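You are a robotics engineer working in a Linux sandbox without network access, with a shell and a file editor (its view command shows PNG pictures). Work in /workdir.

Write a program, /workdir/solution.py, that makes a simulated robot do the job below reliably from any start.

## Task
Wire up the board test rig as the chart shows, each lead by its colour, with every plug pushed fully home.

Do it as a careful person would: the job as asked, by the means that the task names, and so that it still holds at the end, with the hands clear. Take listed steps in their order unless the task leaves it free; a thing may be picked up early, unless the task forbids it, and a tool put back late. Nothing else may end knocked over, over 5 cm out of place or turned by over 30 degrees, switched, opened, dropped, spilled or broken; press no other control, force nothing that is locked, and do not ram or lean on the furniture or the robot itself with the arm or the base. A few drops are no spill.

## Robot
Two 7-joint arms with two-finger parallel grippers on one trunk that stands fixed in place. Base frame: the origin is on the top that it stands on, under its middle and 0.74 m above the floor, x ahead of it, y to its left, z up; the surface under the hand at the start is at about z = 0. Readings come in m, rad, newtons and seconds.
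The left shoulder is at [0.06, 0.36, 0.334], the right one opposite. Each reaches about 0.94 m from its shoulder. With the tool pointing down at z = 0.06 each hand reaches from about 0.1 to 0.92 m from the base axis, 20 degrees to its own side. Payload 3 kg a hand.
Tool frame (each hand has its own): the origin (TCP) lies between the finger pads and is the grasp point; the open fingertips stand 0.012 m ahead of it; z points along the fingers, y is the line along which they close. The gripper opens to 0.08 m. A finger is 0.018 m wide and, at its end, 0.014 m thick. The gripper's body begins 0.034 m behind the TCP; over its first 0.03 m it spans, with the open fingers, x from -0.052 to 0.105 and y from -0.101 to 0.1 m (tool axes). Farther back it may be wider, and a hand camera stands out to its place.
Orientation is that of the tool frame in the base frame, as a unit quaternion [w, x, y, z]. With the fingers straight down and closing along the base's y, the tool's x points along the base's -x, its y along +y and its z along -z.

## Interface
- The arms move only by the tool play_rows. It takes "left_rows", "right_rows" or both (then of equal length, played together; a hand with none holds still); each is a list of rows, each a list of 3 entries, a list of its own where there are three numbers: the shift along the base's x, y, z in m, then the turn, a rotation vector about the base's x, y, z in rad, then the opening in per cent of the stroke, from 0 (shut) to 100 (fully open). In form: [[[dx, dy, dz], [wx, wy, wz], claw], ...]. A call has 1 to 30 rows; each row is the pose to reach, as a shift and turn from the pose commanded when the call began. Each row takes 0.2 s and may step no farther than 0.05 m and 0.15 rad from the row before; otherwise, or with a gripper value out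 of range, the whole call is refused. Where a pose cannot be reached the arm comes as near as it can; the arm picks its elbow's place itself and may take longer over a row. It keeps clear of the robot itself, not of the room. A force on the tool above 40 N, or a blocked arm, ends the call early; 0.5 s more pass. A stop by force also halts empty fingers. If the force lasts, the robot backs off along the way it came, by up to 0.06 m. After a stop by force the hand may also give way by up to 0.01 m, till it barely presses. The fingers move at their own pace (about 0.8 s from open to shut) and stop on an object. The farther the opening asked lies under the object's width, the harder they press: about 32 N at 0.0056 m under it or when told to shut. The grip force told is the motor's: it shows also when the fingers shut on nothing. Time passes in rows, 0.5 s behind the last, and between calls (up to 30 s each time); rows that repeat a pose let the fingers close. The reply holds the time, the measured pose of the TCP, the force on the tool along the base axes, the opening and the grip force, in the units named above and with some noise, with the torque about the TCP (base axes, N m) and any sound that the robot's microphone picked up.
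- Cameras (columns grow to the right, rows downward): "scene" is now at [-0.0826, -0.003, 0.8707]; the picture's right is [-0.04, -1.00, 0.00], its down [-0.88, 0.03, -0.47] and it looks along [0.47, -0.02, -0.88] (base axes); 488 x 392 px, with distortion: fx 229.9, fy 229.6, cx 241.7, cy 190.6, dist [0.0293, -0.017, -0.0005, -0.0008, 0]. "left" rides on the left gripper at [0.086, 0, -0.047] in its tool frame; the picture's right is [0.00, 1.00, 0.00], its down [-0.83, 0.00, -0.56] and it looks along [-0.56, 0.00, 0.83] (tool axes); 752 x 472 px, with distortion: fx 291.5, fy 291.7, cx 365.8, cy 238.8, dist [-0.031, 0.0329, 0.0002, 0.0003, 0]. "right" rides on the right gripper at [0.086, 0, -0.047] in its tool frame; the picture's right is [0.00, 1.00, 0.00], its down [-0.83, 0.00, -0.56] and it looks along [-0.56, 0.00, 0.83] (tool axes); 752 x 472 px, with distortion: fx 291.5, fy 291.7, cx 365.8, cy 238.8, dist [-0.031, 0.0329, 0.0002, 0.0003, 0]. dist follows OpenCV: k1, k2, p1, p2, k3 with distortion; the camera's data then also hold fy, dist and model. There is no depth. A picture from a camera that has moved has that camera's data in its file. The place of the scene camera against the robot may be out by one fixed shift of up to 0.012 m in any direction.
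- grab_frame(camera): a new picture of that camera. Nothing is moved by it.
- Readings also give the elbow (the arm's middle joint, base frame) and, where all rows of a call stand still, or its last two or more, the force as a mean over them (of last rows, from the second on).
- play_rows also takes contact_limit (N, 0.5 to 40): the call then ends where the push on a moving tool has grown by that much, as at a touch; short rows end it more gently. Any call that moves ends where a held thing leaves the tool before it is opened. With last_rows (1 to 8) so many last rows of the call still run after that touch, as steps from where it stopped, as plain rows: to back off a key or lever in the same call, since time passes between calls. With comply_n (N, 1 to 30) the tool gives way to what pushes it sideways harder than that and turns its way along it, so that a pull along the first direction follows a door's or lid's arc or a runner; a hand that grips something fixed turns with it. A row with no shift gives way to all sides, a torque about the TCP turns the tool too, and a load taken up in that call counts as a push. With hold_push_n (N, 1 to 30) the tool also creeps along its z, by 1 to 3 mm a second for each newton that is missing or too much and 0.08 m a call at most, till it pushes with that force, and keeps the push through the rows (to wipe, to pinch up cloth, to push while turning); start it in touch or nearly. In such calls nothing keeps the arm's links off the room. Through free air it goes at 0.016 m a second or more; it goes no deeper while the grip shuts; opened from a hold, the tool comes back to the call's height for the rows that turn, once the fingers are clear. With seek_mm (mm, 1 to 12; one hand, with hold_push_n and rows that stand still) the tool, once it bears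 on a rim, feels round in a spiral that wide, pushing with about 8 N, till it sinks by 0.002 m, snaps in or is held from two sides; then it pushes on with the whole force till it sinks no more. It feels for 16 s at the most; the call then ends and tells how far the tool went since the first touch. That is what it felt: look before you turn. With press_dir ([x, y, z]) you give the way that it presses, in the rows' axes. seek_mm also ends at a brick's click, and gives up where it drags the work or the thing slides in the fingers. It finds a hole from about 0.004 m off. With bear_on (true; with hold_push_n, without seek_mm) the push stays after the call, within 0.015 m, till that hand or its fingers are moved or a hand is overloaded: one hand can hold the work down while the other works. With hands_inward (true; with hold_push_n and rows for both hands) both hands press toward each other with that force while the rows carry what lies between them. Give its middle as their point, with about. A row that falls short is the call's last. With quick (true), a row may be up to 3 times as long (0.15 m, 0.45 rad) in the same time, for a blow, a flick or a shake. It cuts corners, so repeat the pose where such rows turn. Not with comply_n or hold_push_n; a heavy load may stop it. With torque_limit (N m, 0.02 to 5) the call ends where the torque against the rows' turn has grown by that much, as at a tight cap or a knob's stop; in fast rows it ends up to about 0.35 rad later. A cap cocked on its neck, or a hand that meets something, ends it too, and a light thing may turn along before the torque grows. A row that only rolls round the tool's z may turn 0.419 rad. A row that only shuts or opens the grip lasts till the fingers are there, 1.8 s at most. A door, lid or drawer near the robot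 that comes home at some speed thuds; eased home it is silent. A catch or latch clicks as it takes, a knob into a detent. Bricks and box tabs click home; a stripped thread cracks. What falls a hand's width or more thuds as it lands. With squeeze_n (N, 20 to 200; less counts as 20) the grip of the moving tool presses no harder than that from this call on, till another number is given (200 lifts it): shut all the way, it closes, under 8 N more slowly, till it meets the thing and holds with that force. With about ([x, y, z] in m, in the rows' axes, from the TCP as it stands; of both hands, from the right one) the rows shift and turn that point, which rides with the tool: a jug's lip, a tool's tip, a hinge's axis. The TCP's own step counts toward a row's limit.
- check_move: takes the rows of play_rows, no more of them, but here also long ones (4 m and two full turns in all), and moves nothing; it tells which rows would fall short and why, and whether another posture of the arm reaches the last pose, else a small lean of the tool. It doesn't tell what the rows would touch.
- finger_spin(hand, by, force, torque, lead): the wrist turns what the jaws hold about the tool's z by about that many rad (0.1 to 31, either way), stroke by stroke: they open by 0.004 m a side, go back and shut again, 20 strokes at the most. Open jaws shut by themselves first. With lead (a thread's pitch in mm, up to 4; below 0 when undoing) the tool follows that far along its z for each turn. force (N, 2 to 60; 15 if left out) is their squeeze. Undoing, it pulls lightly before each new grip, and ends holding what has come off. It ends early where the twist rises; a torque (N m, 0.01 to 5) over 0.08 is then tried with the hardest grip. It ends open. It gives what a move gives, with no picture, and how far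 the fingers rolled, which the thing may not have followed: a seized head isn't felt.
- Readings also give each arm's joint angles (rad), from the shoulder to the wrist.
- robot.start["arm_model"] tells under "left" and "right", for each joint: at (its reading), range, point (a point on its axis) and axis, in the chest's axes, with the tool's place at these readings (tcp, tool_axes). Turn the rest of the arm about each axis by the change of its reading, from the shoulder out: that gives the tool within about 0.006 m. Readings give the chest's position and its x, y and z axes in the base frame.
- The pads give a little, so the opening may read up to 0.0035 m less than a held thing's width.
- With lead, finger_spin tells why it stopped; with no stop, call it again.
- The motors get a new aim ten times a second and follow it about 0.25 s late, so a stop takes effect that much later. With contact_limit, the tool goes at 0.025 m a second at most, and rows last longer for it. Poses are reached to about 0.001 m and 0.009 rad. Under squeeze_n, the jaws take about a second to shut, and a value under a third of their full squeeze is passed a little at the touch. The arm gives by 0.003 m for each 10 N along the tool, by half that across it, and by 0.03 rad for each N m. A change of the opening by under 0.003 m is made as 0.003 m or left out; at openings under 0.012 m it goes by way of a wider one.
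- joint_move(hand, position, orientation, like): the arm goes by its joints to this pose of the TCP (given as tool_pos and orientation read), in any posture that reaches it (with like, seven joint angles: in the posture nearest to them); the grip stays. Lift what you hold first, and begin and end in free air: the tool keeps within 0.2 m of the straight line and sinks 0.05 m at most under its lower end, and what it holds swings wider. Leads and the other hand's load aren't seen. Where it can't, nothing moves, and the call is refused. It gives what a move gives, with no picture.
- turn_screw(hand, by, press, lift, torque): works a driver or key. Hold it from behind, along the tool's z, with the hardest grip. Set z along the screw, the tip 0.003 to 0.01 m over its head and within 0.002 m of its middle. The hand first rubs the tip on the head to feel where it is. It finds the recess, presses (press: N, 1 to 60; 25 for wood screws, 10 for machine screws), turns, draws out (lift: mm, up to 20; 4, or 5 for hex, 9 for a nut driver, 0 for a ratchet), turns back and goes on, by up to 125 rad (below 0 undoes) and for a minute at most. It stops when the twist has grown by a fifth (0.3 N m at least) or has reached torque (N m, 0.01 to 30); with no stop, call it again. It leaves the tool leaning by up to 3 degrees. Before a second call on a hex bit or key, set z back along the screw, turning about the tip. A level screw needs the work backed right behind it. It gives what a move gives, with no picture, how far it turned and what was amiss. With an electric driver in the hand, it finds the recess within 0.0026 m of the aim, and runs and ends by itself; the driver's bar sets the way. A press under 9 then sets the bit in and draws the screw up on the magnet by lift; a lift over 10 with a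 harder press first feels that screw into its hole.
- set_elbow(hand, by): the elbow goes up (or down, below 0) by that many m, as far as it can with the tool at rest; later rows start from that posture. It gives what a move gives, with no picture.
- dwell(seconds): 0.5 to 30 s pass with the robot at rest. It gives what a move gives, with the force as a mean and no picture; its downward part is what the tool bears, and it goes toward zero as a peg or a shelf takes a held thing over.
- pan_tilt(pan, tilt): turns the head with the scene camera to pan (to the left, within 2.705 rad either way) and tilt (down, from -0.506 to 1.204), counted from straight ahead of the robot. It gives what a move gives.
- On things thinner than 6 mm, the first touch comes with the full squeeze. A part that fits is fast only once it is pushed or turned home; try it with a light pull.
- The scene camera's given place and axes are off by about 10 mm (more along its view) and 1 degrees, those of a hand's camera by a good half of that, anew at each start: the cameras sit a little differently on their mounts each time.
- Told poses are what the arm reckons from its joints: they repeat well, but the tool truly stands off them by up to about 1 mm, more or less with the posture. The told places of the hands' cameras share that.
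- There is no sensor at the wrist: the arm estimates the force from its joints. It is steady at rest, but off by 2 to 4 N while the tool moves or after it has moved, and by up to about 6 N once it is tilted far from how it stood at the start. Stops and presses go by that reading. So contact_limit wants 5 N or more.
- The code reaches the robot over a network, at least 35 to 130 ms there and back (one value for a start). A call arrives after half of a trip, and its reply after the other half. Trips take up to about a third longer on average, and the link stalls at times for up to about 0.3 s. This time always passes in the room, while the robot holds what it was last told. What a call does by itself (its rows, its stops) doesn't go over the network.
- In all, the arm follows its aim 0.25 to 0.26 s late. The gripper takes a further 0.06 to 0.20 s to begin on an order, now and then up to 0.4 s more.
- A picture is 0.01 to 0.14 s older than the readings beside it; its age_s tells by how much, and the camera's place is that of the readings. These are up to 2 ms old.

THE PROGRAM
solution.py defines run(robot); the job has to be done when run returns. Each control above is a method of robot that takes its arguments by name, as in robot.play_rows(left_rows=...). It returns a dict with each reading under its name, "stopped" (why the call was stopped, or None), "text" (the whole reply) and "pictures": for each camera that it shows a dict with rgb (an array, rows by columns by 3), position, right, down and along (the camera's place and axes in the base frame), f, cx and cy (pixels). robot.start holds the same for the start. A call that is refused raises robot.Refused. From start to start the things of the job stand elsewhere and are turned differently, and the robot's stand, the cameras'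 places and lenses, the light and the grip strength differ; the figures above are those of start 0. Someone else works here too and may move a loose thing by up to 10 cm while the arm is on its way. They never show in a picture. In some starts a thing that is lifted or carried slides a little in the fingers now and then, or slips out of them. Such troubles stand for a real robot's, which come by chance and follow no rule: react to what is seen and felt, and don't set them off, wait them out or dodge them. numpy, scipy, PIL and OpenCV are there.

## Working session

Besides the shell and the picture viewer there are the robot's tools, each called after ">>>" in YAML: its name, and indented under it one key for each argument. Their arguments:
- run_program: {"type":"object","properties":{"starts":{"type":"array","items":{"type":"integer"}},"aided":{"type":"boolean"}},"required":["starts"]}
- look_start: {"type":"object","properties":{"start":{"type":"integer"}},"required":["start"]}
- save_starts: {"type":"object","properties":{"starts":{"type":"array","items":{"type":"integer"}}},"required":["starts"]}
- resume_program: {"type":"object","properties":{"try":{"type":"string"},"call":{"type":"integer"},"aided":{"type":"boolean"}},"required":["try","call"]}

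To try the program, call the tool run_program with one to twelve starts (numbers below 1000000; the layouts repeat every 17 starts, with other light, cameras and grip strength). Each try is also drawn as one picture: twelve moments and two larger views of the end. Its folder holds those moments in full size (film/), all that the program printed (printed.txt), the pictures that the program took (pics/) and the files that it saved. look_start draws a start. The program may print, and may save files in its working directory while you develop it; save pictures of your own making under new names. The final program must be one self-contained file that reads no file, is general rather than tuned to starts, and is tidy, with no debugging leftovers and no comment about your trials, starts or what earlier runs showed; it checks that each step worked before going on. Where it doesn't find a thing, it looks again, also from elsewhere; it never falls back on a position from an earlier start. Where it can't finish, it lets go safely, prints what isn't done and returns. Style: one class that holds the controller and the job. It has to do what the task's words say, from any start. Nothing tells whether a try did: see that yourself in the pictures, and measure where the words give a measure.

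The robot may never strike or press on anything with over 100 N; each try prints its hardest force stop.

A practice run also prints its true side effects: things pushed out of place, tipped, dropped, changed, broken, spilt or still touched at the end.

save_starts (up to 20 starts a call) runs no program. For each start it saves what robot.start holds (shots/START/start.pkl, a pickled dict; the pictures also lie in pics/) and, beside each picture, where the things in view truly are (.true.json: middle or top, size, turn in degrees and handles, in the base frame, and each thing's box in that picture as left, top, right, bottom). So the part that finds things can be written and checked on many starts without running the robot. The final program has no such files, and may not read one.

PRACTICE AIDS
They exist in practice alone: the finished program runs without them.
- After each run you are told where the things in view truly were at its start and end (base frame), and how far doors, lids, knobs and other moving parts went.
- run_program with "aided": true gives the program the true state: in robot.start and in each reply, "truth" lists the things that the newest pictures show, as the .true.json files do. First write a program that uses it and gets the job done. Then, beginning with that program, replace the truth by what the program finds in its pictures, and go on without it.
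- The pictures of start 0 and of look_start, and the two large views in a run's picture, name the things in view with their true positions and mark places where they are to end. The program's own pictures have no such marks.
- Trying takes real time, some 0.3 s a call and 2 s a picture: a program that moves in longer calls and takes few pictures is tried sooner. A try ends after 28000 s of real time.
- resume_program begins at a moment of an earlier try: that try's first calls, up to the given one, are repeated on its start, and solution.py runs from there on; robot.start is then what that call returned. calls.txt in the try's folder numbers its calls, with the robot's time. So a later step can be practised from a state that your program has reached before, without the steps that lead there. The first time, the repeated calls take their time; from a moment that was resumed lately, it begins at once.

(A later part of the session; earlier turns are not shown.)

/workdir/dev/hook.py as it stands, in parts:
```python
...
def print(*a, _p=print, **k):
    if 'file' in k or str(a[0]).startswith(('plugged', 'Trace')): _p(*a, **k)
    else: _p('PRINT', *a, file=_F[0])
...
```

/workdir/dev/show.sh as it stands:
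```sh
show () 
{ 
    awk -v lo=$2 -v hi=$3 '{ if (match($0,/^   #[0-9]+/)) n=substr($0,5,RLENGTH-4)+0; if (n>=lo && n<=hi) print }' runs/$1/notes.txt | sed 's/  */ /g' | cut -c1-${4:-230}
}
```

View /tmp/m.png

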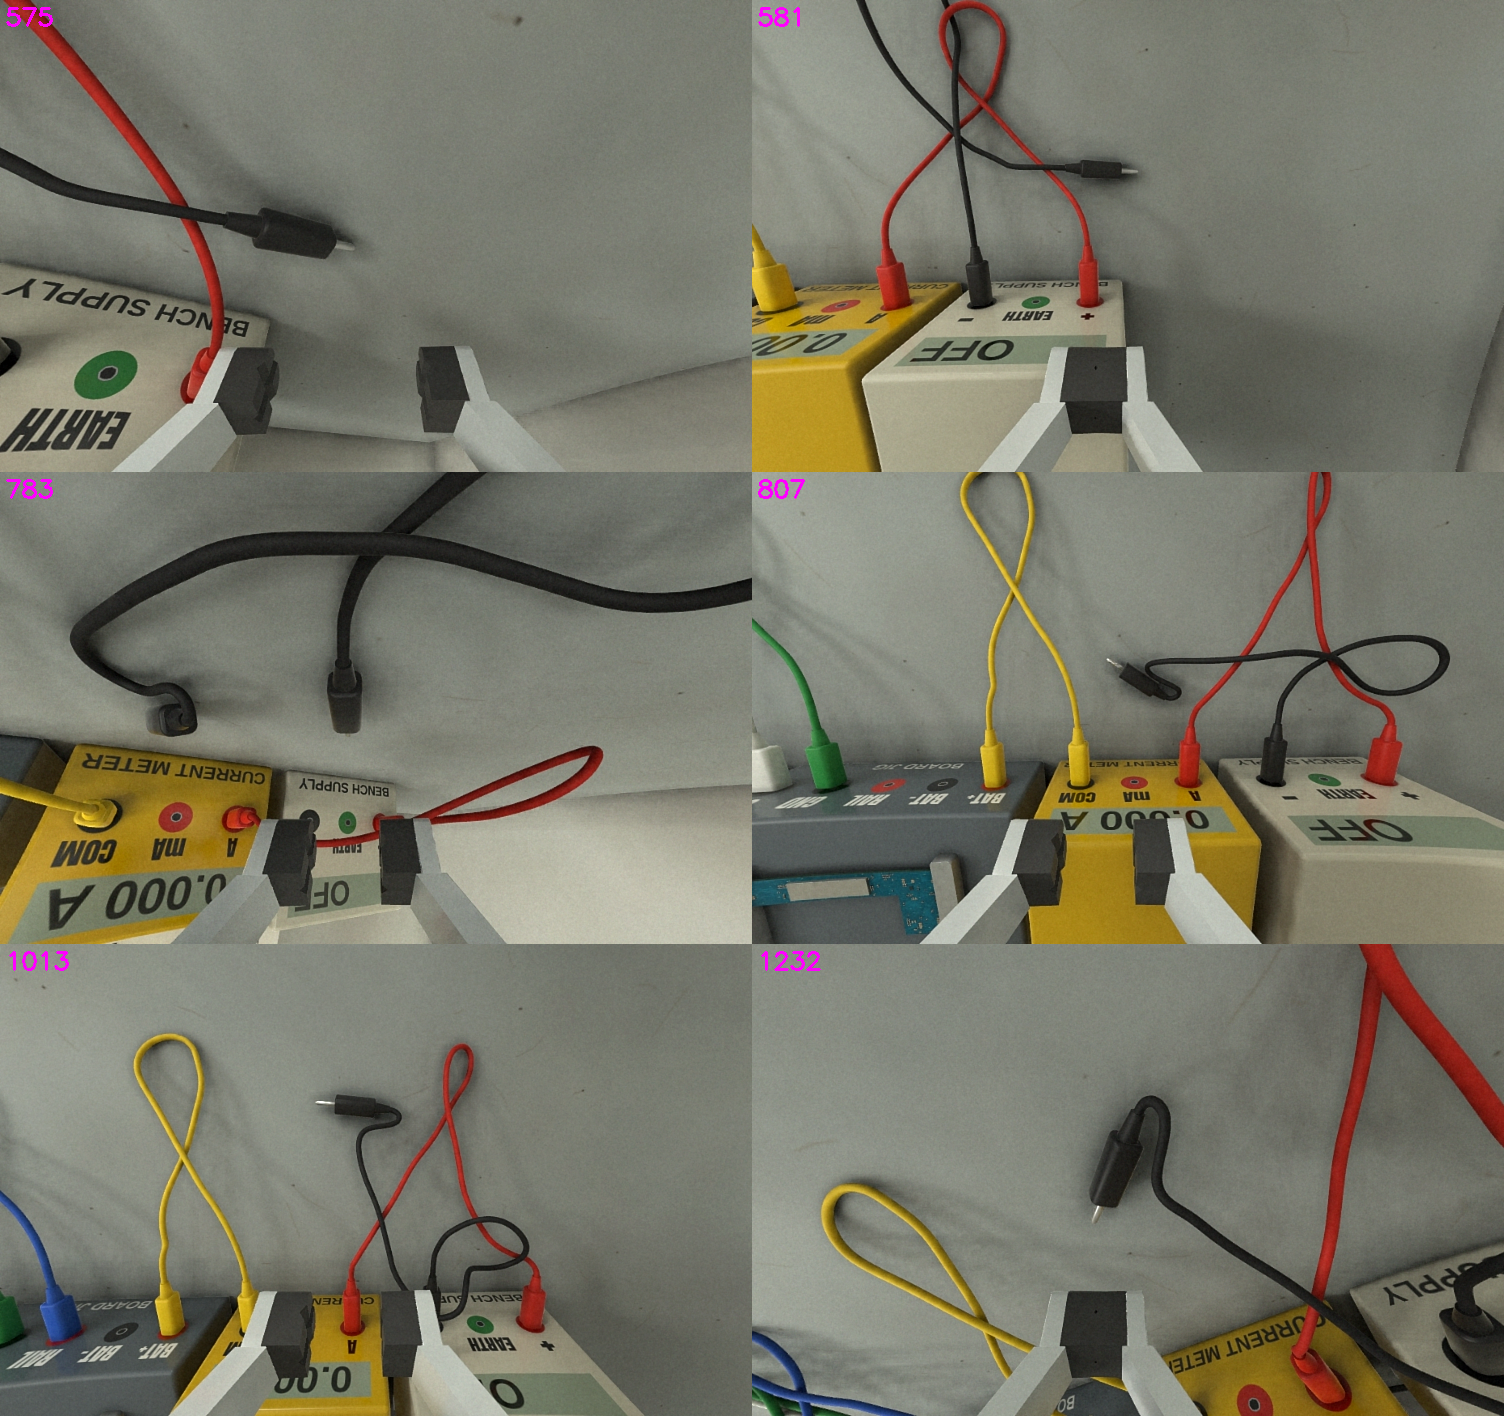

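```bash
cd /workdir; . dev/show.sh; show 039_start111 712 770 140 | grep -vE 'PIC|look_down' | cut -c1-140 | tail -52; echo ......; show 039_start111 935 976 130 | grep -vE 'PIC|look_down' | tail -32
```

```text
 #723 play_ l t1530 [ 0. 0. 42.9] -> [381.8 338.7 94.3] F [ 0.7 -0.1 0.5] g11.0 q [ 2.1 0.8 -1.4 2.9 2.2 0.6 -1.3] 
> lay_out (FETCH l <black [456.4 338.3 39.9] yaw 0 c0.94 out -0.9> >231 <at [-21. 0.] yaw 0.0 tilt 0.48 b0 l0 h0> land [379.4 281.2 0. ] cos
 #724 play_ l t1532 [-6.2 0. 21.6] -> [375.4 338.9 116.2] F [0. 0. 0.] g11.0 q [ 2.2 0.8 -1.6 3. 1.9 0.6 -1.3] 
 #725 play_ l t1533 [-6.1 -0.1 21.4] -> [369.3 338.5 138.1] F [-0.1 -0.3 -1.2] g11.0 q [ 2.2 0.9 -1.8 3. 1.5 0.8 -1.3] 
 #726 play_ l t1534 [-6.2 0.3 21.1] -> [363.1 339.4 159.1] F [ 0.8 -0.1 0.5] g11.0 q [ 2.2 0.9 -1.9 3. 1.2 0.9 -1.4] 
 #727 play_ l t1536 [-3.1 -0.6 10.9] -> [360. 338.6 170.4] F [-0.6 -0.4 -0.5] g11.0 q [ 2.3 0.9 -1.9 2.9 1.1 1. -1.5] 
 #728 play_ l t1539 [ 0. 0.2 72.5] -> [359.6 338.8 242.3] F [-0.2 -0.6 0.7] g11.0 q [ 2.3 1. -2.2 2.9 0.8 1.2 -1.7] 
 #729 play_ l t1543 [ 0.4 0. 73.5] -> [360.9 338.5 315.3] F [-1.1 -1.7 -0.5] g11.0 q [ 2.4 1.1 -2.4 2.8 0.7 1.4 -1.9] 
 #730 play_ l t1546 [-0.9 0.3 73.4] -> [359.7 338.7 389.2] F [-1. -0.4 -1.7] g11.0 q [ 2.3 1.1 -2.5 2.6 0.5 1.5 -2.2] 
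 #731 play_ l t1550 [ 0.3 0.1 72.4] -> [360.3 338.9 461.3] F [-0.1 -0.5 0.2] g11.0 q [ 2.3 1. -2.6 2.4 0.5 1.7 -2.4] 
 #732 play_ l t1552 [-0.3 -0.1 36.7] -> [359.7 339.3 498.3] F [ 0.9 -0.2 -0.4] g11.0 q [ 2.3 1. -2.6 2.3 0.4 1.7 -2.6] 
 #733 play_ l t1554 [ -0.1 -26. -0.1] -> [359.8 312.6 497.9] F [-0.6 0.7 0.7] g11.0 q [ 2.3 0.9 -2.6 2.2 0.5 1.9 -2.7] 
 #734 play_ l t1555 [ -0.4 -25.3 0.2] -> [359.5 287.6 498.4] F [0. 1.1 1.8] g11.0 q [ 2.3 0.7 -2.5 2.1 0.5 2. -2.8] 
 #735 play_ l t1557 [ -0.2 -26.4 -0.4] -> [359.3 261.1 498.1] F [-0.8 0.9 1.4] g11.0 q [ 2.3 0.6 -2.4 2. 0.5 2.2 -2.9] 
 #736 play_ l t1559 [ 0. 0.1 -40.1] -> [358.9 261.4 457.9] F [-1. -0.4 2.9] g11.0 q [ 2.3 0.6 -2.4 2.1 0.5 2.1 -2.9] 
 #737 play_ l t1561 [ 0.4 -0.2 -19.9] -> [359.3 261.1 437.9] F [-0.6 -0.1 1.8] g11.0 q [ 2.3 0.6 -2.4 2.1 0.5 2.1 -2.9] 
 #738 play_ l t1564 [-33.3 -3.1 -59.9] -> [326.7 257.7 377.9] F [-0.7 -0.9 2.5] g11.0 q [ 2.3 0.6 -2.3 2.3 0.5 2. -2.9] 
 #739 play_ l t1566 [-17.4 -1.3 -29.9] -> [309. 256.8 348.4] F [ 0.3 -1.3 2. ] g11.0 q [ 2.3 0.6 -2.3 2.4 0.5 2. -2.9] 
 #740 play_ l t1569 [-26.4 -7.1 -67.1] -> [281.8 250.2 281.3] F [ 1.1 -0.1 2.8] g11.0 q [ 2.3 0.7 -2.2 2.6 0.6 1.9 -2.9] 
 #741 play_ l t1572 [-12.5 -3.8 -33.3] -> [269.7 245.9 247.8] F [ 0.6 -1. 3.2] g11.0 q [ 2.3 0.6 -2.2 2.7 0.7 1.8 -2.8] 
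 #742 play_ l t1573 [ 4. -7.2 -15.4] -> [274. 238.9 232.3] F [ 0. -0.2 2.5] g11.0 q [ 2.3 0.7 -2.1 2.7 0.8 1.8 -2.6] 
 #743 play_ l t1574 [ 4.1 -8. -15.4] -> [278.4 230.7 217.3] F [-1.1 0.3 2.1] g11.0 q [ 2.3 0.8 -2.1 2.8 0.9 1.7 -2.4] 
 #744 play_ l t1575 [ 4.2 -7.6 -16. ] -> [282.2 222.8 200.9] F [-0.4 -1.3 1.9] g11.0 q [ 2.3 0.9 -2.1 2.9 1.1 1.7 -2.2] 
 #745 play_ l t1577 [ 4.8 -7.5 -15.1] -> [286.9 215.4 185.7] F [-0.2 -1.3 2.6] g11.0 q [ 2.4 1. -2.1 3. 1.3 1.6 -2. ] 
 #746 play_ l t1578 [ 2.3 -4. -7.7] -> [288.8 211.7 177.9] F [-0.4 -0.4 3.4] g11.0 q [ 2.4 1.1 -2. 3. 1.3 1.6 -1.8] 
> lay_down (FETCH l <black [456.4 338.3 39.9] yaw 0 c0.94 out -0.9> >231 <at [-21. 0.] yaw 0.0 tilt 0.48 b0 l0 h0> land [379.4 281.2 0. ] co
= laying_pose (1.220, [362.2 231.2 17. ] e[180. 27.2 180. ])
 #747 play_ l t1579 [ 8.2 2.2 -9.2] -> [297.7 213.8 169.2] F [-1.7 -0.4 2.7] g11.0 q [ 2.5 1.1 -2. 3. 1.4 1.5 -1.7] 
 #748 joint l t1580 -> [297.1 213.6 168.1] F [-1. -1. 1.8] g11.0 q [ 2.6 0.9 -2.1 3. 1.4 1.3 -1.7] 
 #749 play_ l t1581 [ 8. 2.4 -8.6] -> [302.9 214.5 163.7] F [ 0.2 -1.9 1.9] g11.0 q [ 2.4 1.3 -1.9 3. 1.6 1.6 -1.7] 
 #750 REFUSED joint_move it found no way there; nothing moved [305.1 216. 159.5] [ 1.8 -0.8 -1.3 2.7 2.3 -0.6 -2.9]
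 #751 joint l t1582 -> [303. 214.7 163.7] F [-0.7 -2. 2.4] g11.0 q [ 2.5 1.1 -1.9 3. 1.5 1.5 -1.7] 
 #752 play_ l t1583 [ 18.4 5.7 -22.6] -> [306. 214.7 161.4] F [-0.1 -1.2 1.9] g11.0 q [ 2.4 1.2 -1.9 3. 1.6 1.5 -1.6] 
 #753 joint l t1588 -> [321.9 220.5 141. ] F [ 0.1 -1.3 0. ] g11.0 q [ 1.7 -0.4 -1.2 2.8 2.4 -0.2 -2.7] 
 #754 play_ l t1589 [ 15.9 4.2 -18.4] -> [337.9 224.4 122.9] F [-0.6 -1.1 0.8] g11.0 q [ 1.3 -0.1 -0.7 2.8 2.7 -0.1 -2.6] 
 #755 play_ l t1593 [ 8. 2.5 -9.5] -> [345.8 227.5 113.5] F [-0.1 -1.1 2.8] g11.0 q [-0.7 -0.2 1.5 2.9 2.3 0.1 -1.8] 
 #756 REFUSED joint_move it found no way there; nothing moved [345.9 226.9 113.4] [ 2.5 0.1 -1.8 2.8 2.7 0. -2.3]
 #757 joint l t1594 -> [346.7 227.7 113.3] F [-1. -0.4 1.8] g11.0 q [-0.7 -0.2 1.4 2.8 2.5 0.1 -2. ] 
 #758 play_ l t1595 [ 7.4 1.4 -9.1] -> [353.4 228.4 104.2] F [-0.6 -0.2 1.9] g11.0 q [-1. -0.3 1.8 2.8 2.6 0.1 -1.9] 
 #759 REFUSED joint_move it found no way there; nothing moved [354.1 229.1 104.2] [ 2.1 0.3 -1.4 2.8 2.6 0.1 -1.9]
 #760 joint l t1596 -> [353.4 228.5 104.2] F [ 0.4 -0.6 2.1] g11.0 q [-1. -0.3 1.8 2.8 2.6 0.1 -1.9] 
 #761 play_ l t1597 [ 8.8 2.7 -9.2] -> [362.5 231.4 95. ] F [-2.6 -0.1 3. ] g11.0 q [-1.1 -0.4 1.9 2.7 2.6 0.1 -1.7] 
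 #762 REFUSED joint_move it found no way there; nothing moved [362.2 231.2 95. ] [ 2.1 0.5 -1.2 2.7 2.6 0.1 -1.6]
 #763 joint l t1598 -> [362.1 231.4 94.5] F [-2. -0.4 2.8] g11.0 q [-1.1 -0.4 1.9 2.7 2.6 0.1 -1.7] 
 #764 play_ l t1599 [ 0.1 -0.2 -37.5] -> [363. 231.1 57. ] F [ 1.3 -1. 3.1] g11.0 q 
 #765 play_ l t1602 [ -0.8 0.1 -40. ] -> [362. 232.1 18.2] F [0.2 1.3 4.9] g11.0 q 
 #766 play_ l t1603 [0. 0. 0.] -> [361.9 231.7 17.9] F [0.4 1.4 5.3] g19.8 q 
 #767 play_ l t1613 [ 0. 0. 232.1] -> [362.5 231.3 250. ] F [ 0.1 -0.8 -0.1] g20.1 q [ 0.3 -0.3 0.3 2.6 2.7 -0.5 -2.2] 
> reseat (black, jig BAT-)
 #768 joint l t1618 -> [420.5 161.5 300.1] F [-1.3 -2. 0.7] g20.1 q [ 2.5 0.8 -2.1 2.5 0.7 1.2 -0.1] 
 #769 joint l t1620 -> [470.4 135.1 209.7] F [ 0.5 -0.1 3.1] g20.1 q [ 1.9 0.9 -1.6 2.3 1. 1.4 -0.2] 
 #770 joint l t1621 -> [504.5 117.2 149.7] F [-1.3 -1. 3.2] g20.1 q [ 1.6 1. -1.3 2. 1. 1.5 -0.2] 
......
 #952 play_ l t1928 [ 8.9 2.1 -9.1] -> [305.3 221.9 163.5] F [-0.1 -0.2 3.4] g11.0 q [ 2.4 1.3 -1.9 3. 1.6 1.6 -1.7] 
 #953 REFUSED joint_move it found no way there; nothing moved [307.7 222.8 159.7] [ 1.8 -0.9 -1.4 2.7 2.3 -0.6 -2.9]
 #954 joint l t1930 -> [305.2 221.9 163.5] F [0.7 0. 2.8] g11.0 q [ 2.4 1.2 -1.9 3. 1.5 1.5 -1.7] 
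 #955 play_ l t1930 [ 20.9 5.3 -22.3] -> [308.2 222.4 162.2] F [-1. 1.1 1.1] g11.0 q [ 2.4 1.2 -1.9 3. 1.6 1.6 -1.7] 
 #956 REFUSED joint_move it found no way there; nothing moved [326.1 227.2 141.2] [ 1.7 -0.4 -1.3 2.7 2.6 -0.3 -2.9]
 #957 joint l t1931 -> [308. 222.3 162.1] F [-0.2 -0.3 1.7] g11.0 q [ 2.4 1.1 -1.9 3. 1.5 1.5 -1.7] 
!! lay_down RuntimeError("the way is out of the arm's reach")
!! start_over RuntimeError("the way is out of the arm's reach")
PRINT Trouble: the way is out of the arm's reach
> let_go ()
> lay_down (FETCH l <black [454.1 338.3 40. ] yaw -0 c1.00 out 1.4> >238 <at [-21. 0.] yaw 0.0 tilt 0.48 b0 l0 h0> land [379.4 288
= laying_pose (0.926, [372.3 238.2 17. ] e[180. 27.2 180. ])
 #958 play_ l t1933 [ 8. 2. -8.4] -> [314.1 223.1 159. ] F [ 0.4 -1.4 3.2] g11.0 q [ 2.4 1.1 -1.9 3. 1.6 1.4 -1.6] 
 #959 REFUSED joint_move it found no way there; nothing moved [316. 224.3 153.7] [ 1.8 -0.7 -1.3 2.7 2.3 -0.5 -2.8]
 #960 joint l t1934 -> [314. 223. 159.1] F [ 0.5 -1.4 2.8] g11.0 q [ 2.4 1.1 -1.9 3. 1.6 1.4 -1.6] 
 #961 play_ l t1935 [ 18.1 5.3 -22.2] -> [320.7 223.7 154.5] F [-0.8 -1.5 3.5] g11.0 q [ 2.5 1. -1.9 3. 1.6 1.3 -1.6] 
 #962 joint l t1938 -> [332. 228.7 136.9] F [ 0.1 -0.2 2. ] g11.0 q [ 1.7 -0.4 -1.2 2.8 2.4 -0.2 -2.5] 
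 #963 play_ l t1940 [ 16.2 3.5 -16.7] -> [348.6 231.6 120.2] F [0.2 0. 1.6] g11.0 q [ 1.3 -0.1 -0.8 2.7 2.7 -0. -2.6] 
 #964 play_ l t1944 [ 15.6 4.6 -16.8] -> [364.2 237. 103.3] F [-0.8 -0.3 2.5] g11.0 q [-1. -0.4 1.8 2.8 2.4 0.2 -1.6] 
 #965 REFUSED joint_move it found no way there; nothing moved [364.2 236.2 103.4] [ 2. 0.3 -1.3 2.7 2.7 0.1 -2. ]
 #966 joint l t1946 -> [364.4 237. 103.1] F [-0.1 -0.3 2. ] g11.0 q [-1.1 -0.3 1.8 2.8 2.6 0.1 -1.9] 
 #967 play_ l t1946 [ 7.9 1.2 -8.1] -> [372.3 238.3 95.6] F [-0.8 -0.4 3.4] g11.0 q [-1.2 -0.4 1.9 2.7 2.6 0.1 -1.7] 
 #968 REFUSED joint_move it found no way there; nothing moved [372.3 238.2 95. ] [ 2. 0.4 -1.2 2.7 2.6 0.1 -1.7]
 #969 joint l t1948 -> [372.2 238.2 95.7] F [-0.5 -0.2 3.1] g11.0 q [-1.2 -0.4 1.9 2.7 2.6 0.1 -1.7] 
 #970 play_ l t1948 [ 0.1 -0. -38.7] -> [372.2 238.7 56.8] F [1.3 1.7 3.4] g11.0 q 
 #971 play_ l t1951 [ 0.1 -0.5 -39.8] -> [372.8 237.8 17.7] F [-0.4 0.3 6.2] g11.0 q STOP stopped in row 8 (left hand): the force 
 #972 play_ l t1952 [0. 0. 0.] -> [372.7 237.6 17.8] F [0.3 0.3 5.6] g20.1 q 
 #973 play_ l t1962 [ 0. 0. 232.2] -> [371.9 237.9 249.3] F [0.8 0.3 0.7] g20.1 q [ 0.3 -0.3 0.3 2.6 2.7 -0.5 -2.2] 
> reseat (black, jig BAT-)
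 #974 joint l t1968 -> [419.7 166.7 300.5] F [-0.7 -1. 0.2] g20.1 q [ 2.5 0.8 -2.1 2.5 0.7 1.2 -0.1] 
 #975 joint l t1970 -> [470.6 137.4 210.2] F [-0.4 0. 3.1] g20.1 q [ 1.9 0.9 -1.6 2.3 0.9 1.4 -0.2] 
 #976 joint l t1972 -> [504.4 117.8 150. ] F [-0.8 0.3 3.5] g20.1 q [ 1.6 1. -1.4 2. 1. 1.5 -0.2] 
```

```bash
cd /workdir; . dev/show.sh; show 039_start111 1600 1800 150 | grep -E 'carry_out|PRINT|start_over|reseat|inspect' | grep -v '^!!' | cut -c1-150 | tail -22; grep -n 'g1[0-9]\.' runs/039_start111/notes.txt | tail -2 | cut -c1-150; tail -22 runs/039_start111/notes.txt | cut -c1-150
```

```text
> inspect ()
> reseat (black, jig BAT-)
> reseat (black, supply -)
> carry_out (FETCH l <black [325.5 160.7 6.3] yaw -163 c1.53> >133 <at [-3. -0.] yaw 0.6 tilt 0.20 b1 l107 h110> land None cost 5.7)
> carry_out (PLUG l <black [372.5 112.1 7.4] yaw 58 c1.66> >jig BAT- <at [-21. 0.] yaw -0.4 tilt 0.25 b1 l219 h0> land None cost 0.3)
PRINT Trouble: something lies under the hand
> carry_out (FETCH l <black [451.3 135.8 5.6] yaw 38 c1.37> >150 <at [-163.2 0.5] yaw -1.4 tilt 0.00 b0 l0 h0> land None cost 4.1)
PRINT Trouble: something lies under the hand
> carry_out (PLUG l <black [365.3 105. 8.2] yaw 83 c1.85> >jig BAT- <at [-21. 0.] yaw -0.8 tilt 0.25 b0 l0 h52> land None cost 0.7)
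PRINT Trouble: something lies under the hand
> carry_out (FETCH l <black [362.9 107.9 6.7] yaw 106 c1.86> >108 <at [-3. 0.] yaw -0.3 tilt 0.00 b0 l0 h0> land None cost -1.8)
PRINT Trouble: the plug is no longer where it was seen
> carry_out (FETCH r <black [365.2 113.5 5.9] yaw 145 c1.83> >93 <at [10. 0.] yaw -0.0 tilt 0.00 b0 l0 h0> land None cost -0.4)
PRINT Trouble: the plug is no longer where it was seen
> carry_out (FETCH l <black [431.8 393.1 5.2] yaw 43 c1.55> >428 <at [-129.1 -29.7] yaw -0.5 tilt 0.00 b0 l0 h0> land None cost 11.4)
PRINT Trouble: the cable is not between the fingers
> carry_out (PLUG l <black [445.9 595.1 5.4] yaw 55 c1.28> >supply - <at [-21. 0.] yaw 0.0 tilt 0.48 b0 l0 h0> land None cost 1.3)
PRINT Trouble: the plug is no longer where it was seen
PRINT Trouble with the black lead: its plug cannot be brought home
> inspect ()
PRINT Not done: the black lead is not in the socket supply -.
PRINT Not done: the black lead is not in the socket jig BAT-.
2788:   #1744 joint r t3442  -> [ 576.3 -261.8  685.8] F [ 0.8 -0.1  0.9] g17.1 q [ 2.   0.6 -2.3  1.6  0.6  1.4 -0.2]   
2789:   #1745 joint r t3444  -> [ 600.6 -330.1  780.2] F [ 0.7  0.  -0.3] g17.1 q [ 2.1  0.3 -2.3  1.4  0.4  1.3 -0.2]   
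= look_down <black [385.2 238.3   6.2] yaw -50 c1.08>
= plug_at_socket <green [454.5  45.1  40.1] yaw 0 c0.97 out 0.4>
   #1784 joint l t3509  -> [504.    9.4 150.2] F [0.2 1.4 1.7] g20.9 q [ 1.5  0.7 -1.   1.9  0.8  1.3  0.1]   
   #1785 PIC
= look_down 
= plug_at_socket <white [455.2   8.7  40.1] yaw 1 c1.00 out -0.4>
   #1786 joint l t3510  -> [503.6 -49.9 149.8] F [0.6 1.4 3.7] g20.9 q [ 1.4  0.8 -0.9  1.7  0.8  1.3  0.2]   
   #1787 PIC
= look_down 
= plug_at_socket <blue [454.2 -49.5  40.2] yaw -0 c1.00 out 0.5>
   #1788 joint l t3512  -> [503.6 -85.8 149.9] F [-0.1  1.9  1.8] g20.9 q [ 1.4  0.8 -0.8  1.6  0.8  1.3  0.3]   
   #1789 PIC
= look_down 
= plug_at_socket <green [456.1 -85.4  40.1] yaw -0 c0.95 out -1.5>
   #1790 joint l t3514  -> [ 503.4 -157.7  149.6] F [0.7 1.7 2.8] g20.9 q [ 1.3  0.9 -0.7  1.3  0.8  1.4  0.4]   
   #1791 PIC
= look_down 
= plug_at_socket <white [ 454.8 -157.4   40. ] yaw -2 c1.00 out -0.4>
   #1792 joint l t3517  -> [558.6 121.4 509.9] F [ 0.1 -1.   1.2] g20.9 q [ 2.   0.8 -2.   1.8  0.7  1.4 -0.1]   
   #1793 joint l t3519  -> [600.5 328.6 779.6] F [0.2 0.8 3.1] g20.9 q [ 2.1  0.3 -2.3  1.4  0.4  1.3 -0.2]   
PRINT Not done: the black lead is not in the socket supply -.
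PRINT Not done: the black lead is not in the socket jig BAT-.
```

```bash
cd /workdir; cat dev/t102.py; cat src/f_plug.py
```

```text
from viz import *
S=pickle.load(open('/workdir/shots/14/start.pkl','rb'))
arms={h:arm_model(S['arm_model'][h],np.array(S['chest position'])) for h in HANDS}
for run,col,ns,pl in (('035_start101','yellow',(418,448,468,489,508,552),('red','white','green')),('035_start91','white',(452,479,499,519,539,559),('red','yellow','green'))):
    D=load(run); plugged={n:c for c in pl for n in CHART[c]}
    for n in ns:
        bench,rig=getbench(D,n,plugged); bench.leads=map_leads(bench,rig,plugged)
        bench.plugs={c:find_plugs(bench,rig,c)[:2] if c not in pl else [] for c in PLUGS}
        out=[]
        for p in bench.plugs[col]:
            survey_plug(p,bench); c,g=fetching_grasp(arms['right'],rig,plugged,[],p)
            out.append('%.1f at %s yaw %.1f b%d l%d h%d'%(c,g.point[:2]*1000,g.yaw,g.bodies,g.lying,g.hanging))
        print(run,n,out)

# ---------------------------------------------------------------- seeing the plugs

def body_points(shape):
    """Points on a plug's body, a box with rounded edges, in the plug's frame."""
    normals = box_points((-1, 1), (-1, 1), (-1, 1), 0.9)
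    normals /= np.linalg.norm(normals, axis=1, keepdims=True)
    normals = np.vstack([normals, np.eye(3), -np.eye(3)])
    corners = box_points((EDGE_RADIUS - BODY_LENGTH, -EDGE_RADIUS),
                         np.array([-1, 1]) * (shape.half_width - EDGE_RADIUS),
                         np.array([-1, 1]) * (shape.half_height - EDGE_RADIUS), 1.0)
    return (corners[:, None] + EDGE_RADIUS * normals).reshape(-1, 3)


def outline(view, pose, shape, count=72):
    """Points of the body's outline (plug's frame) with their outward normals in the picture."""
    points = body_points(shape)
    pixels = project(view, place(pose, points))
    hull = cv2.convexHull(pixels.astype(np.float32), returnPoints=False)[:, 0]
    hull = np.r_[hull, hull[0]]
    way = np.r_[0, np.cumsum(np.linalg.norm(np.diff(pixels[hull], axis=0), axis=1))]
    stops = np.linspace(0, way[-1], count, endpoint=False)
    points = np.column_stack([np.interp(stops, way, axis) for axis in points[hull].T])
    pixels = project(view, place(pose, points))
    normals = (np.roll(pixels, -1, 0) - np.roll(pixels, 1, 0))[:, ::-1] * [1, -1]
    normals /= np.linalg.norm(normals, axis=1, keepdims=True) + 1e-9
    boot = place(pose, [[-BODY_LENGTH, 0, 0], [-BODY_LENGTH - BOOT_LENGTH - 0.006, 0, -0.001]])
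    boot_radius = 0.0038 * view.lens[0, 0] / max(within(view.pose, boot[0])[2], 0.02)
    free = (segment_distance(pixels, *project(view, boot)) > boot_radius) & in_picture(view, pixels)
    return points[free], normals[free]


def edge_drops(share, pixels, normals, span):
    """How steeply the share falls outward at offsets of up to span pixels from each outline point."""
    offsets = np.arange(-span - 1, span + 1.01, 0.25)
    profiles = sample(share, pixels[:, None] + offsets[:, None] * normals[:, None])
    return offsets[4:-4], profiles[:, :-8] - profiles[:, 8:]


def fit_plug(view, grey, colour, pose, spread, reach):
    """Moves a plug's pose till its outline lies on the edges in a picture.

    spread is how far the pose may be off along and about the plug's axes, and reach how many
    pixels off the plug is looked for. Gives the pose and which points of the outline fit.
    """
    def moved(step):
        pivot = np.array([-BODY_LENGTH / 2, 0, 0])
        rotation = turn(step[3:] * spread[3:])
        return compose(pose, (pivot + step[:3] * spread[:3] - rotation @ pivot, rotation))

    share = colour_share(view.rgb, grey, colour, shades=True)
    step, spread = np.zeros(6), np.asarray(spread, float)
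    for span in (None, 3.0, 2.0, 1.5):
        points, normals = outline(view, moved(step), PLUGS[colour])
        if len(points) < 10:
            return pose, np.zeros(1, bool)
        pixels, rows = project(view, place(moved(step), points)), np.arange(len(points))
        offsets, drops = edge_drops(share, pixels, normals, span or reach)
        if span is None:
            shifts = box_points((-reach, reach), (-reach, reach), (0, 0), 0.5)[::2, :2]
            shifts = shifts[np.linalg.norm(shifts, axis=1) < reach]
            columns = np.round(4 * (shifts @ normals.T + reach)).astype(int)
            support = np.sqrt(np.maximum(drops - 0.04, 0))[rows, columns].sum(1)
            edges, found = pixels + shifts[support.argmax()], rows >= 0
        else:
            best = np.argmax(drops * np.exp(-0.5 * (offsets / span) ** 2), axis=1)
            weights = np.maximum(drops, 0) ** 2 * (np.abs(offsets - offsets[best, None]) < 1.3) + 1e-9
            edges = pixels + normals * (weights @ offsets / weights.sum(1))[:, None]
            found = drops[rows, best] > 0.17

        def misfit(trial):
            return np.sum((project(view, place(moved(trial), points)) - edges) * normals, axis=1)

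        def residuals(trial):
            error = misfit(trial)[found] / ((span or reach) / 2.5)
            return np.r_[np.sign(error) * np.sqrt(np.log1p(error ** 2)), trial]

        step = least_squares(residuals, step, max_nfev=8).x
    return moved(step), found & (np.abs(misfit(step)) < 1.0)


def bench_map(view, rig, plugged):
    """The bench round the camera as seen from above, 1 mm to a pixel, with the part that is in sight."""
    camera = within(rig, view.pose[0])
    reach = min(1.1 * camera[2], 0.34)
    depth = np.clip(0.16 - camera[0], 0.2, rig[0][0] - 0.13)
    grid = plane_grid(place(rig, [-0.003, camera[1] + reach, 0.007]), -0.001 * rig[1][:, 1],
                      -0.001 * rig[1][:, 0], int(2000 * reach), int(1000 * depth))
    pixels = project(view, grid)
    hidden = np.zeros(view.rgb.shape[:2], np.uint8)
    for name in plugged:
        block = box_points((-0.036, 0), (-0.009, 0.009), (-0.008, 0.008), 1.0)
        block = project(view, place((socket_point(rig, name), rig[1]), block))
        cv2.fillConvexPoly(hidden, cv2.convexHull(block.astype(np.int32)), 1)
    under_fingers = pixels[..., 1] < view.lens[1, 2] + 0.34 * view.lens[1, 1]
    shown = in_picture(view, pixels) & under_fingers
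    seen = shown & (sample(hidden, pixels, cv2.INTER_NEAREST) == 0)
    shown[-1] = shown[:, 0] = shown[:, -1] = False
    rgb = sample(view.rgb, pixels)
    tint = np.median(rgb[seen], axis=0) if seen.any() else np.ones(3)
    light = np.where(seen, rgb.mean(2), tint.mean()).astype(np.uint8)
    grey = cv2.medianBlur(light, 61)[..., None] * tint / max(tint.mean(), 1)
    inner = cv2.erode(shown.astype(np.uint8), np.ones((45, 45), np.uint8))
    return SimpleNamespace(view=view, grid=grid, rgb=rgb, seen=seen, inner=inner, grey=grey, tint=tint)


def on_map(bench, point):
    """Whether a plug at a point would show on a bench map."""
    corner = bench.grid[0, 0]
    row, column = (round((point - corner) @ (step - corner) / 1e-6) for step in (bench.grid[1, 0], bench.grid[0, 1]))
    return row < bench.inner.shape[0] and 0 <= column < bench.inner.shape[1] and bench.inner[max(row, 0), column]


def plug_pattern(shape, yaw):
    """Weights that answer with 1 to a plug on the bench map, with its body's middle in the centre."""
    down, across = np.mgrid[-34:35, -34:35] * 0.001
    ahead = -down * np.cos(yaw) - across * np.sin(yaw)
    side = np.abs(down * np.sin(yaw) - across * np.cos(yaw))
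    body = (np.abs(ahead) < 0.012) & (side < shape.half_width)
    flanks = body & (side > 0.003)
    tail = (ahead < -0.016) & (ahead > -0.032) & (side < 0.002)
    around = ((np.abs(ahead + 0.004) < 0.018) & (np.abs(side - shape.half_width - 0.008) < 0.002)
              | (np.abs(ahead - 0.023) < 0.003) & (side < shape.half_width))
    parts = ((body, 0.3), (flanks, 0.5), (tail, 0.2), (around, -0.8))
    return sum(weight * part / part.sum() for part, weight in parts).astype(np.float32)


def grey_near(bench, point):
    nearest = np.linalg.norm(bench.grid[::4, ::4] - point, axis=-1).argmin()
    return bench.grey[::4, ::4].reshape(-1, 3)[nearest]


def find_plugs(bench, rig, colour):
    """The loose plugs of one colour in a view from above, the clearest first. In doubt, a plug faces the rig."""
    shape = PLUGS[colour]
    share = colour_share(bench.rgb, bench.grey, colour) * bench.seen
    yaws = np.arange(36) * np.pi / 18
    answers = np.array([cv2.filter2D(share, -1, plug_pattern(shape, yaw), borderType=cv2.BORDER_CONSTANT)
                        + 0.03 * (np.cos(yaw) - 1) for yaw in yaws])
    best, plugs = answers.max(0) * bench.inner, []
    for _ in range(5):
        row, column = np.unravel_index(best.argmax(), best.shape)
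        score = best[row, column]
        if score < 0.3:
            break
        cv2.circle(best, (int(column), int(row)), 11, 0, -1)
        middle = np.r_[bench.grid[row, column, :2], shape.half_height]
        rotation = rig[1] @ heading(yaws[answers[:, row, column].argmax()])
        pose, fits = fit_plug(bench.view, grey_near(bench, middle), colour,
                              (middle + rotation[:, 0] * BODY_LENGTH / 2, rotation),
                              [0.004, 0.004, 0.001, 0.02, 0.02, 0.2], 5.0)
        middle = place(pose, [-BODY_LENGTH / 2, 0, 0])
        if fits.sum() > max(0.5, 1 - score) * max(len(fits), 50) and all(
                np.linalg.norm(middle - other.middle) > 0.011 for other in plugs):
            plugs.append(SimpleNamespace(colour=colour, shape=shape, pose=pose, middle=middle,
                                         clarity=score + fits.mean()))
    return sorted(plugs, key=lambda plug: -plug.clarity)


def plug_at_socket(bench, socket, colour):
    """The plug of this colour that sticks in a socket, wholly or in part, in a view from above, or None."""
    shape, fitted = PLUGS[colour], []
    for back in (0.0, 0.006, 0.012):
        start = shifted(socket, -back * socket[1][:, 0])
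        pose, fits = fit_plug(bench.view, grey_near(bench, start[0] - [0.03, 0, 0]), colour, start,
                              [0.003, 0.001, 0.0005, 0.02, 0.02, 0.05], 4.0)
        out = -within(socket, pose[0])[0]
        if fits.sum() > 0.4 * max(len(fits), 50) and -0.003 < out < shape.pin:
            fitted.append(SimpleNamespace(colour=colour, shape=shape, pose=pose, clarity=fits.mean(), out=out,
                                          bench=bench, middle=place(pose, [-BODY_LENGTH / 2, 0, 0])))
    return max(fitted, key=lambda plug: plug.clarity, default=None)


def lead_masks(bench):
    """Where each lead shows on the bench map; dark patches that only line another lead are its shadow."""
    masks = {}
    for colour in PLUGS:
        grey = cv2.dilate(bench.grey, np.ones((51, 51))) if colour == "white" else bench.grey
        score = colour_score(bench.rgb, grey, colour)
        shares = {"black": (0.45, 0.55), "white": (0.08, 0.35)}.get(colour, (0.25, 1.0))
        least, most = np.interp(shares, (0, 1), COLOUR_SCALES[colour])
        mask = (score > np.clip(0.55 * cv2.dilate(score, np.ones((7, 7))), least, most)) & bench.seen
        masks[colour] = cv2.morphologyEx(mask.astype(np.uint8), cv2.MORPH_OPEN, np.ones((2, 2)))
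    others = cv2.dilate(sum(masks.values()) - masks["black"], np.ones((13, 13)))
    count, labels = cv2.connectedComponents(masks["black"])
    masks["black"] *= np.bincount(labels[others == 0], minlength=count)[labels] > 20
    return masks


def map_leads(bench, rig, plugged):
    """For each colour, the points of the bench map that its lead covers and which of them are as wide as a plug.

    A lead that is plugged in hangs above the bench near the rig, so its points are also given at that height.
    """
    camera, leads = bench.view.pose[0], {}
    for colour, mask in lead_masks(bench).items():
        wide = cv2.morphologyEx(mask, cv2.MORPH_OPEN, cv2.getStructuringElement(cv2.MORPH_ELLIPSE, (9, 9))) > 0
        points = raised = bench.grid[mask > 0]
        hangs = colour in plugged.values()
        for _ in range(2 * hangs):
            height = np.interp(-within(rig, raised)[:, 0], (0.045, 0.16), (SOCKET_HEIGHT, 0.007))
            raised = camera + (points - camera) * ((camera[2] - height) / (camera[2] - points[:, 2]))[:, None]
        done = list(plugged.values()).count(colour) == 2
        leads[colour] = SimpleNamespace(points=points, raised=raised, wide=wide[mask > 0] & (not done), hangs=hangs)
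    return leads


def follow_cable(plug, points):
    """Frames 1 cm apart along a plug's axis and on along its cable, each facing the way to the plug's pin."""
    frames = [(place(plug.pose, [-back, 0, 0]), heading(yaw_of(plug.pose[1]))) for back in (0.014, 0.024, 0.034)]
    hidden = 0
    while len(frames) < 25 and hidden < 4:
        x, y, _ = within(frames[-1], points).T
        ahead = (np.abs(np.hypot(x, y) - 0.01) < 0.002) & (np.abs(y) < -0.7 * x)
        hidden = 0 if ahead.sum() > 3 else hidden + 1
        rotation = frames[-1][1] @ heading(0 if hidden else np.median(np.arctan(y[ahead] / x[ahead])))
        frames.append((frames[-1][0] - 0.01 * rotation[:, 0], rotation))
    return frames[:len(frames) - hidden]


def crossings(loose):
    """The pairs of colours whose loose leads cross each other."""
    def straddles(first, second):
        along, offset = np.diff(first, axis=0)[:, None], second - first[:-1, None]
        left = along[..., 0] * offset[..., 1] > along[..., 1] * offset[..., 0]
        return left[:, 1:] != left[:, :-1]

    lines = [(colour, np.array([point for point, _ in plug.cable])) for colour in loose for plug in loose[colour]]
    return {frozenset((first, second)) for (first, a), (second, b) in itertools.combinations(lines, 2)
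            if first != second and (straddles(a, b) & straddles(b, a).T).any()}


def survey_plug(plug, bench):
    """Notes a plug's cable and what is in the fingers' way near it: other plugs, lying and hanging cables."""
    shape, points, plug.crowding = plug.shape, bench.leads[plug.colour].points, {}
    plug.cable = follow_cable(plug, points)
    plug.other_cable = [frame for other in bench.plugs[plug.colour] if other is not plug
                        for frame in follow_cable(other, points)]
    bodies = [place(other.pose, box_points((0, other.shape.pin), (-0.0015, 0.0015), (0, 0), 0.0015))
              for plugs in bench.plugs.values() for other in plugs if other is not plug]
    lying, hanging = [], []
    for colour, lead in bench.leads.items():
        x, y, _ = within(plug.pose, lead.points).T
        beside = (x > -BODY_LENGTH - BOOT_LENGTH) & (x < 0.003) & (np.abs(y) < shape.half_width + 0.003)
        own = (x > -0.002) & (x < shape.pin + 0.003) & (np.abs(y) < shape.half_width) & (colour in ("white", "black"))
        if colour == "black":
            own |= beside & (np.abs(y) > shape.half_width - 0.001)
        if colour == plug.colour:
            own |= beside
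            for (start, _), (end, _) in zip(plug.cable, plug.cable[1:]):
                own |= segment_distance(lead.points[:, :2], start[:2], end[:2]) < 0.005
        on_top = np.sum(beside & ~own & (np.abs(y) < 0.004)) > 15
        bodies.append(lead.points[~own & lead.wide])
        lying.append(lead.raised[~own & (lead.raised[:, 2] < 0.022)])
        hanging.append(lead.raised[~own & (lead.hangs or on_top)])
        near = ~own & (np.abs(x + GRIP_BACK) < 0.016) & (np.abs(y) < 0.026)
        plug.crowding[colour] = min(near.sum() / 100, 0.6) + min(np.sum(near & lead.wide) / 30, 1.5) + on_top
    plug.bodies, plug.lying, plug.hanging = np.vstack(bodies), np.vstack(lying), np.vstack(hanging)


def laid_plug(point):
    """What is known of a plug that has been laid down and not yet seen again."""
    return SimpleNamespace(middle=point, cable=[(point, np.eye(3))], crowding={})


def area_within(points, frame, xs, half_width):
    """How many square millimetres the points of a bench map cover in a strip along a frame's x axis."""
    x, y, _ = within(frame, points).T
    return int(np.sum((x > xs[0]) & (x < xs[1]) & (np.abs(y) < half_width)))
```

```bash
cd /workdir; cat > dev/stat.py <<'EOF'
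import re,glob,sys,collections
rows=[]
for f in sorted(sum([glob.glob(f'/workdir/runs/{p}_*/notes.txt') for p in sys.argv[1:]],[])):
    cur=None; k=0
    for l in open(f):
        m=re.match(r'> carry_out \((\w+) (\w) <(\w+) \[(.*?)\] yaw (\S+) c(\S+?)> >(.*?) <at \[(.*?)\] yaw (\S+) tilt (\S+) b(\d+) l(\d+) h(\d+)> land (\S+).*cost (\S+)\)',l)
        if m:
            k+=1
            cur=dict(run=f.split('/')[-2],k=k,kind=m[1],col=m[3],pyaw=float(m[5]),c=float(m[6]),x=float(m[8].split()[0]),yaw=float(m[9]),b=int(m[11]),l=int(m[12]),h=int(m[13]),lift=m[14]!='None',cost=float(m[15]),res='ok'); rows.append(cur)
        elif l.startswith('!! carry_out') and cur: cur['res']=l.split('(',1)[1][1:35]
def cls(r):
    if r['kind']=='PLUG': return 'PLUG h>40' if r['h']>40 else 'PLUG h>4' if r['h']>4 else 'PLUG'
    x=r['x']; return ('pin' if x>5 else 'front' if x>-8 else 'body' if x>-30 else 'cable<65' if x>-65 else 'cable far')+(' skew' if abs(r['yaw'])>0.7 else '')
T=collections.defaultdict(collections.Counter)
for r in rows:
    if r['k']<=32: T[cls(r)][r['res']]+=1
for k in sorted(T): print(k,dict(T[k]))
n=collections.Counter(r['run'] for r in rows); print(sorted(n.values()))
print([(r,c) for r,c in n.items() if c>22])
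EOF
python3 dev/stat.py 029 030 035 039; grep -c PRINT runs/039_*/notes.txt | tr '\n' ' '; grep -h PRINT $(ls runs/039_*/notes.txt | grep -v 111) | sort | uniq -c
```

```text
PLUG {'ok': 496, "something lies under the hand')\n": 4, 'the plug is not between the finger': 1, 'the way is out of the arm\'s reach"': 1, "the pin does not enter the socket'": 4, "the arm fell short of its goal')\n": 2, "the plug does not snap home')\n": 8}
PLUG h>4 {'ok': 9, 'the plug is not between the finger': 2, "the arm fell short of its goal')\n": 1}
PLUG h>40 {'ok': 22, 'stopped in row 1 (right hand): the': 2, "the plug does not snap home')\n": 1, "something lies under the hand')\n": 1}
body {'ok': 175, 'the way is out of the arm\'s reach"': 3, "something lies under the hand')\n": 4}
body skew {'ok': 1, 'the plug is not between the finger': 1}
cable far {'ok': 11, 'the cable is not between the finge': 1, 'the lead is caught or has left the': 1}
cable far skew {'ok': 3, 'the cable is not between the finge': 5}
cable<65 {'ok': 29, 'the cable is not between the finge': 7, "something lies under the hand')\n": 2}
cable<65 skew {'ok': 1, "something lies under the hand')\n": 1, 'the cable is not between the finge': 1}
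front {'ok': 8}
pin {'ok': 1}
pin skew {'the plug is not between the finger': 2, 'the cable is not between the finge': 2}
[13, 14, 14, 14, 15, 15, 16, 16, 16, 16, 16, 16, 16, 16, 16, 16, 17, 17, 17, 17, 17, 17, 17, 18, 18, 18, 18, 18, 18, 19, 19, 19, 19, 19, 20, 20, 21, 22, 22, 23, 27, 27, 50, 62]
[('035_start101', 27), ('035_start91', 27), ('035_start92', 50), ('035_start99', 23), ('039_start111', 62)]
runs/039_start105/notes.txt:0 runs/039_start106/notes.txt:0 runs/039_start108/notes.txt:0 runs/039_start109/notes.txt:0 runs/039_start111/notes.txt:41 runs/039_start112/notes.txt:1 runs/039_start113/notes.txt:1 runs/039_start114/notes.txt:0 runs/039_start115/notes.txt:0 runs/039_start116/notes.txt:2 runs/039_start117/notes.txt:2 runs/039_start118/notes.txt:2       1 PRINT The plug is put down on the spot: the lead is caught or has left the fingers
      1 PRINT Trouble with the yellow lead: a plug lies where no hand can take it
      2 PRINT Trouble: something lies under the hand
      1 PRINT Trouble: stopped in row 1 (right hand): the force on the tool passed its limit at 40 N (the readings are from after the stop); the commanded pose is now the measured one
      2 PRINT Trouble: the plug does not snap home
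      1 PRINT Trouble: the way is out of the arm's reach
```

```bash
cd /workdir; for s in 112 113 116 117 118; do echo == $s; grep -nE '^(PRINT|> carry_out|> start_over|> reseat)' runs/039_start$s/notes.txt | cut -c1-165 | grep -B1 -A2 PRINT; done; grep -B8 'passed its limit' runs/039_start112/notes.txt | cut -c1-190 | head -12
```

```text
== 112
715:> carry_out (PLUG r <blue [ 404.1 -287.3    6.1] yaw -41 c1.96> >jig RAIL <at [-21.   0.] yaw 0.4 tilt 0.50 b0 l0 h125> land None cost 2.1)
732:PRINT Trouble: stopped in row 1 (right hand): the force on the tool passed its limit at 40 N (the readings are from after the stop); the commanded pose is now th
744:> carry_out (PLUG r <blue [ 407.6 -288.1    6.4] yaw -37 c1.90> >jig RAIL <at [-21.   0.] yaw 0.4 tilt 0.25 b0 l0 h100> land None cost 1.4)
== 113
355:> carry_out (FETCH l <yellow [399.4 -28.8   6.6] yaw 44 c1.84> >111 <at [-24.  -0.] yaw -0.3 tilt 0.20 b0 l0 h0> land [361.5 160.9   0. ] cost -0.0)
365:PRINT Trouble: something lies under the hand
391:> carry_out (FETCH l <yellow [399.6 -28.8   6.7] yaw 45 c1.87> >111 <at [-24.   0.] yaw -0.3 tilt 0.20 b0 l0 h0> land [351.5 161.    0. ] cost -0.1)
458:> carry_out (PLUG l <green [404.7  30.1   6.3] yaw 18 c1.93> >jig GND <at [-21.   0.] yaw 0.0 tilt 0.25 b0 l0 h0> land None cost -2.9)
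== 116
719:> carry_out (PLUG r <red [331.4 184.6   6.6] yaw -50 c1.94> >current meter A <at [-21.   0.] yaw 0.4 tilt 0.28 b0 l0 h0> land None cost -0.5)
770:PRINT Trouble: the plug does not snap home
778:PRINT The plug is put down on the spot: the lead is caught or has left the fingers
782:> reseat (red, current meter A)
817:> carry_out (PLUG l <red [338.7 246.6   8. ] yaw 37 c1.56> >supply + <at [-21.   0.] yaw -0.2 tilt 0.53 b0 l0 h0> land None cost 0.5)
== 117
262:> carry_out (FETCH l <red [301.5  94.7   6.4] yaw 6 c1.90> >220 <at [-14.   0.] yaw 0.0 tilt 0.40 b0 l79 h0> land [389.4 270.1   0. ] cost 2.5)
288:PRINT Trouble: the way is out of the arm's reach
323:> carry_out (FETCH l <red [378.7  59.8   5.2] yaw 3 c1.98> >227 <at [-24.  -0.] yaw -0.0 tilt 0.00 b0 l0 h0> land [379.4 277.1   0. ] cost -1.2)
396:> carry_out (FETCH l <yellow [361.6 -21.5   5.4] yaw 25 c1.87> >-23 <at [-14.   0.] yaw 0.0 tilt 0.00 b0 l0 h0> land [389.4  27.1   0. ] cost -2.7)
--
561:> carry_out (PLUG l <yellow [379.7 -24.3   8. ] yaw -74 c1.91> >current meter COM <at [-21.   0.] yaw 0.4 tilt 0.30 b0 l0 h0> land None cost -1.6)
602:PRINT Trouble with the yellow lead: a plug lies where no hand can take it
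603:> start_over (yellow)
657:> reseat (yellow, jig BAT+)
== 118
536:> carry_out (PLUG r <green [353.3 -12.9   6.4] yaw 22 c1.88> >voltage meter COM <at [-21.   0.] yaw 0.0 tilt 0.28 b0 l115 h0> land None cost -0.7)
547:PRINT Trouble: something lies under the hand
555:> carry_out (PLUG r <green [358.3 -14.9   7. ] yaw 48 c1.93> >voltage meter COM <at [-21.   0.] yaw 0.0 tilt 0.28 b0 l110 h0> land None cost -0.9)
612:> carry_out (PLUG r <yellow [345.7  77.    5.4] yaw 30 c1.95> >jig BAT+ <at [-21.   0.] yaw 0.0 tilt 0.25 b0 l0 h0> land None cost -2.6)
656:> carry_out (PLUG r <yellow [386.3  27.5   5.9] yaw 81 c1.91> >current meter COM <at [-21.   0.] yaw -0.8 tilt 0.38 b0 l0 h0> land None cost 0.0)
706:PRINT Trouble: the plug does not snap home
718:> reseat (yellow, current meter COM)
737:> carry_out (PLUG r <yellow [386.2  41.5   8.3] yaw 48 c1.95> >current meter COM <at [-21.   0.] yaw -0.4 tilt 0.28 b0 l0 h0> land None cost -2.3)
= fit [ 414.6 -296.6    6.1] e[  0.6   0.  -41.5] -> [ 416.3 -298.7    5.1] e[  2.3  -4.4 -44.8] 61/62
= sweep_start [0. 0. 0.]
   #490 play_ r t941 [ 2.7 -1.3 -0.3] -> [ 402.  -283.9   61.7] F [ 0.7  2.8 -0.2] g0.0 q    
   #491 play_ r t943 [ -0.6  -0.  -32.4] -> [ 401.2 -283.9   29. ] F [0.9 1.4 0.5] g0.0 q    
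   #492 play_ r t944 [ 0.2 -0.   0.3] -> [ 401.2 -284.2   29.1] F [ 0.9  0.4 -0.1] g0.0 q    
   #493 play_ r t946 [0. 0. 0.] -> [ 401.2 -284.2   29.1] F [ 0.9  0.3 -0.1] g29.9 q    
= approach [ 401.4 -283.9   16. ] e[180.   28.6 158.2]
   #494 play_ r t948 [  0.2   0.3 -10.1] -> [ 401.1 -283.9   19.6] F [1.3 1.2 0. ] g29.9 q    
   #495 play_ r t949 [0. 0. 0.] -> [ 401.  -284.2   19.8] F [1.3 1.6 0.3] g13.9 q   STOP stopped in row 1 (right hand): the force on the tool passed its limit at 40 N (the readings are from 
!! carry_out RuntimeError('stopped in row 1 (right hand): the force on the tool passed its limit at 40 N (the readings are from after the stop); the commanded pose is now the measured one')
PRINT Trouble: stopped in row 1 (right hand): the force on the tool passed its limit at 40 N (the readings are from after the stop); the commanded pose is now the measured one
```

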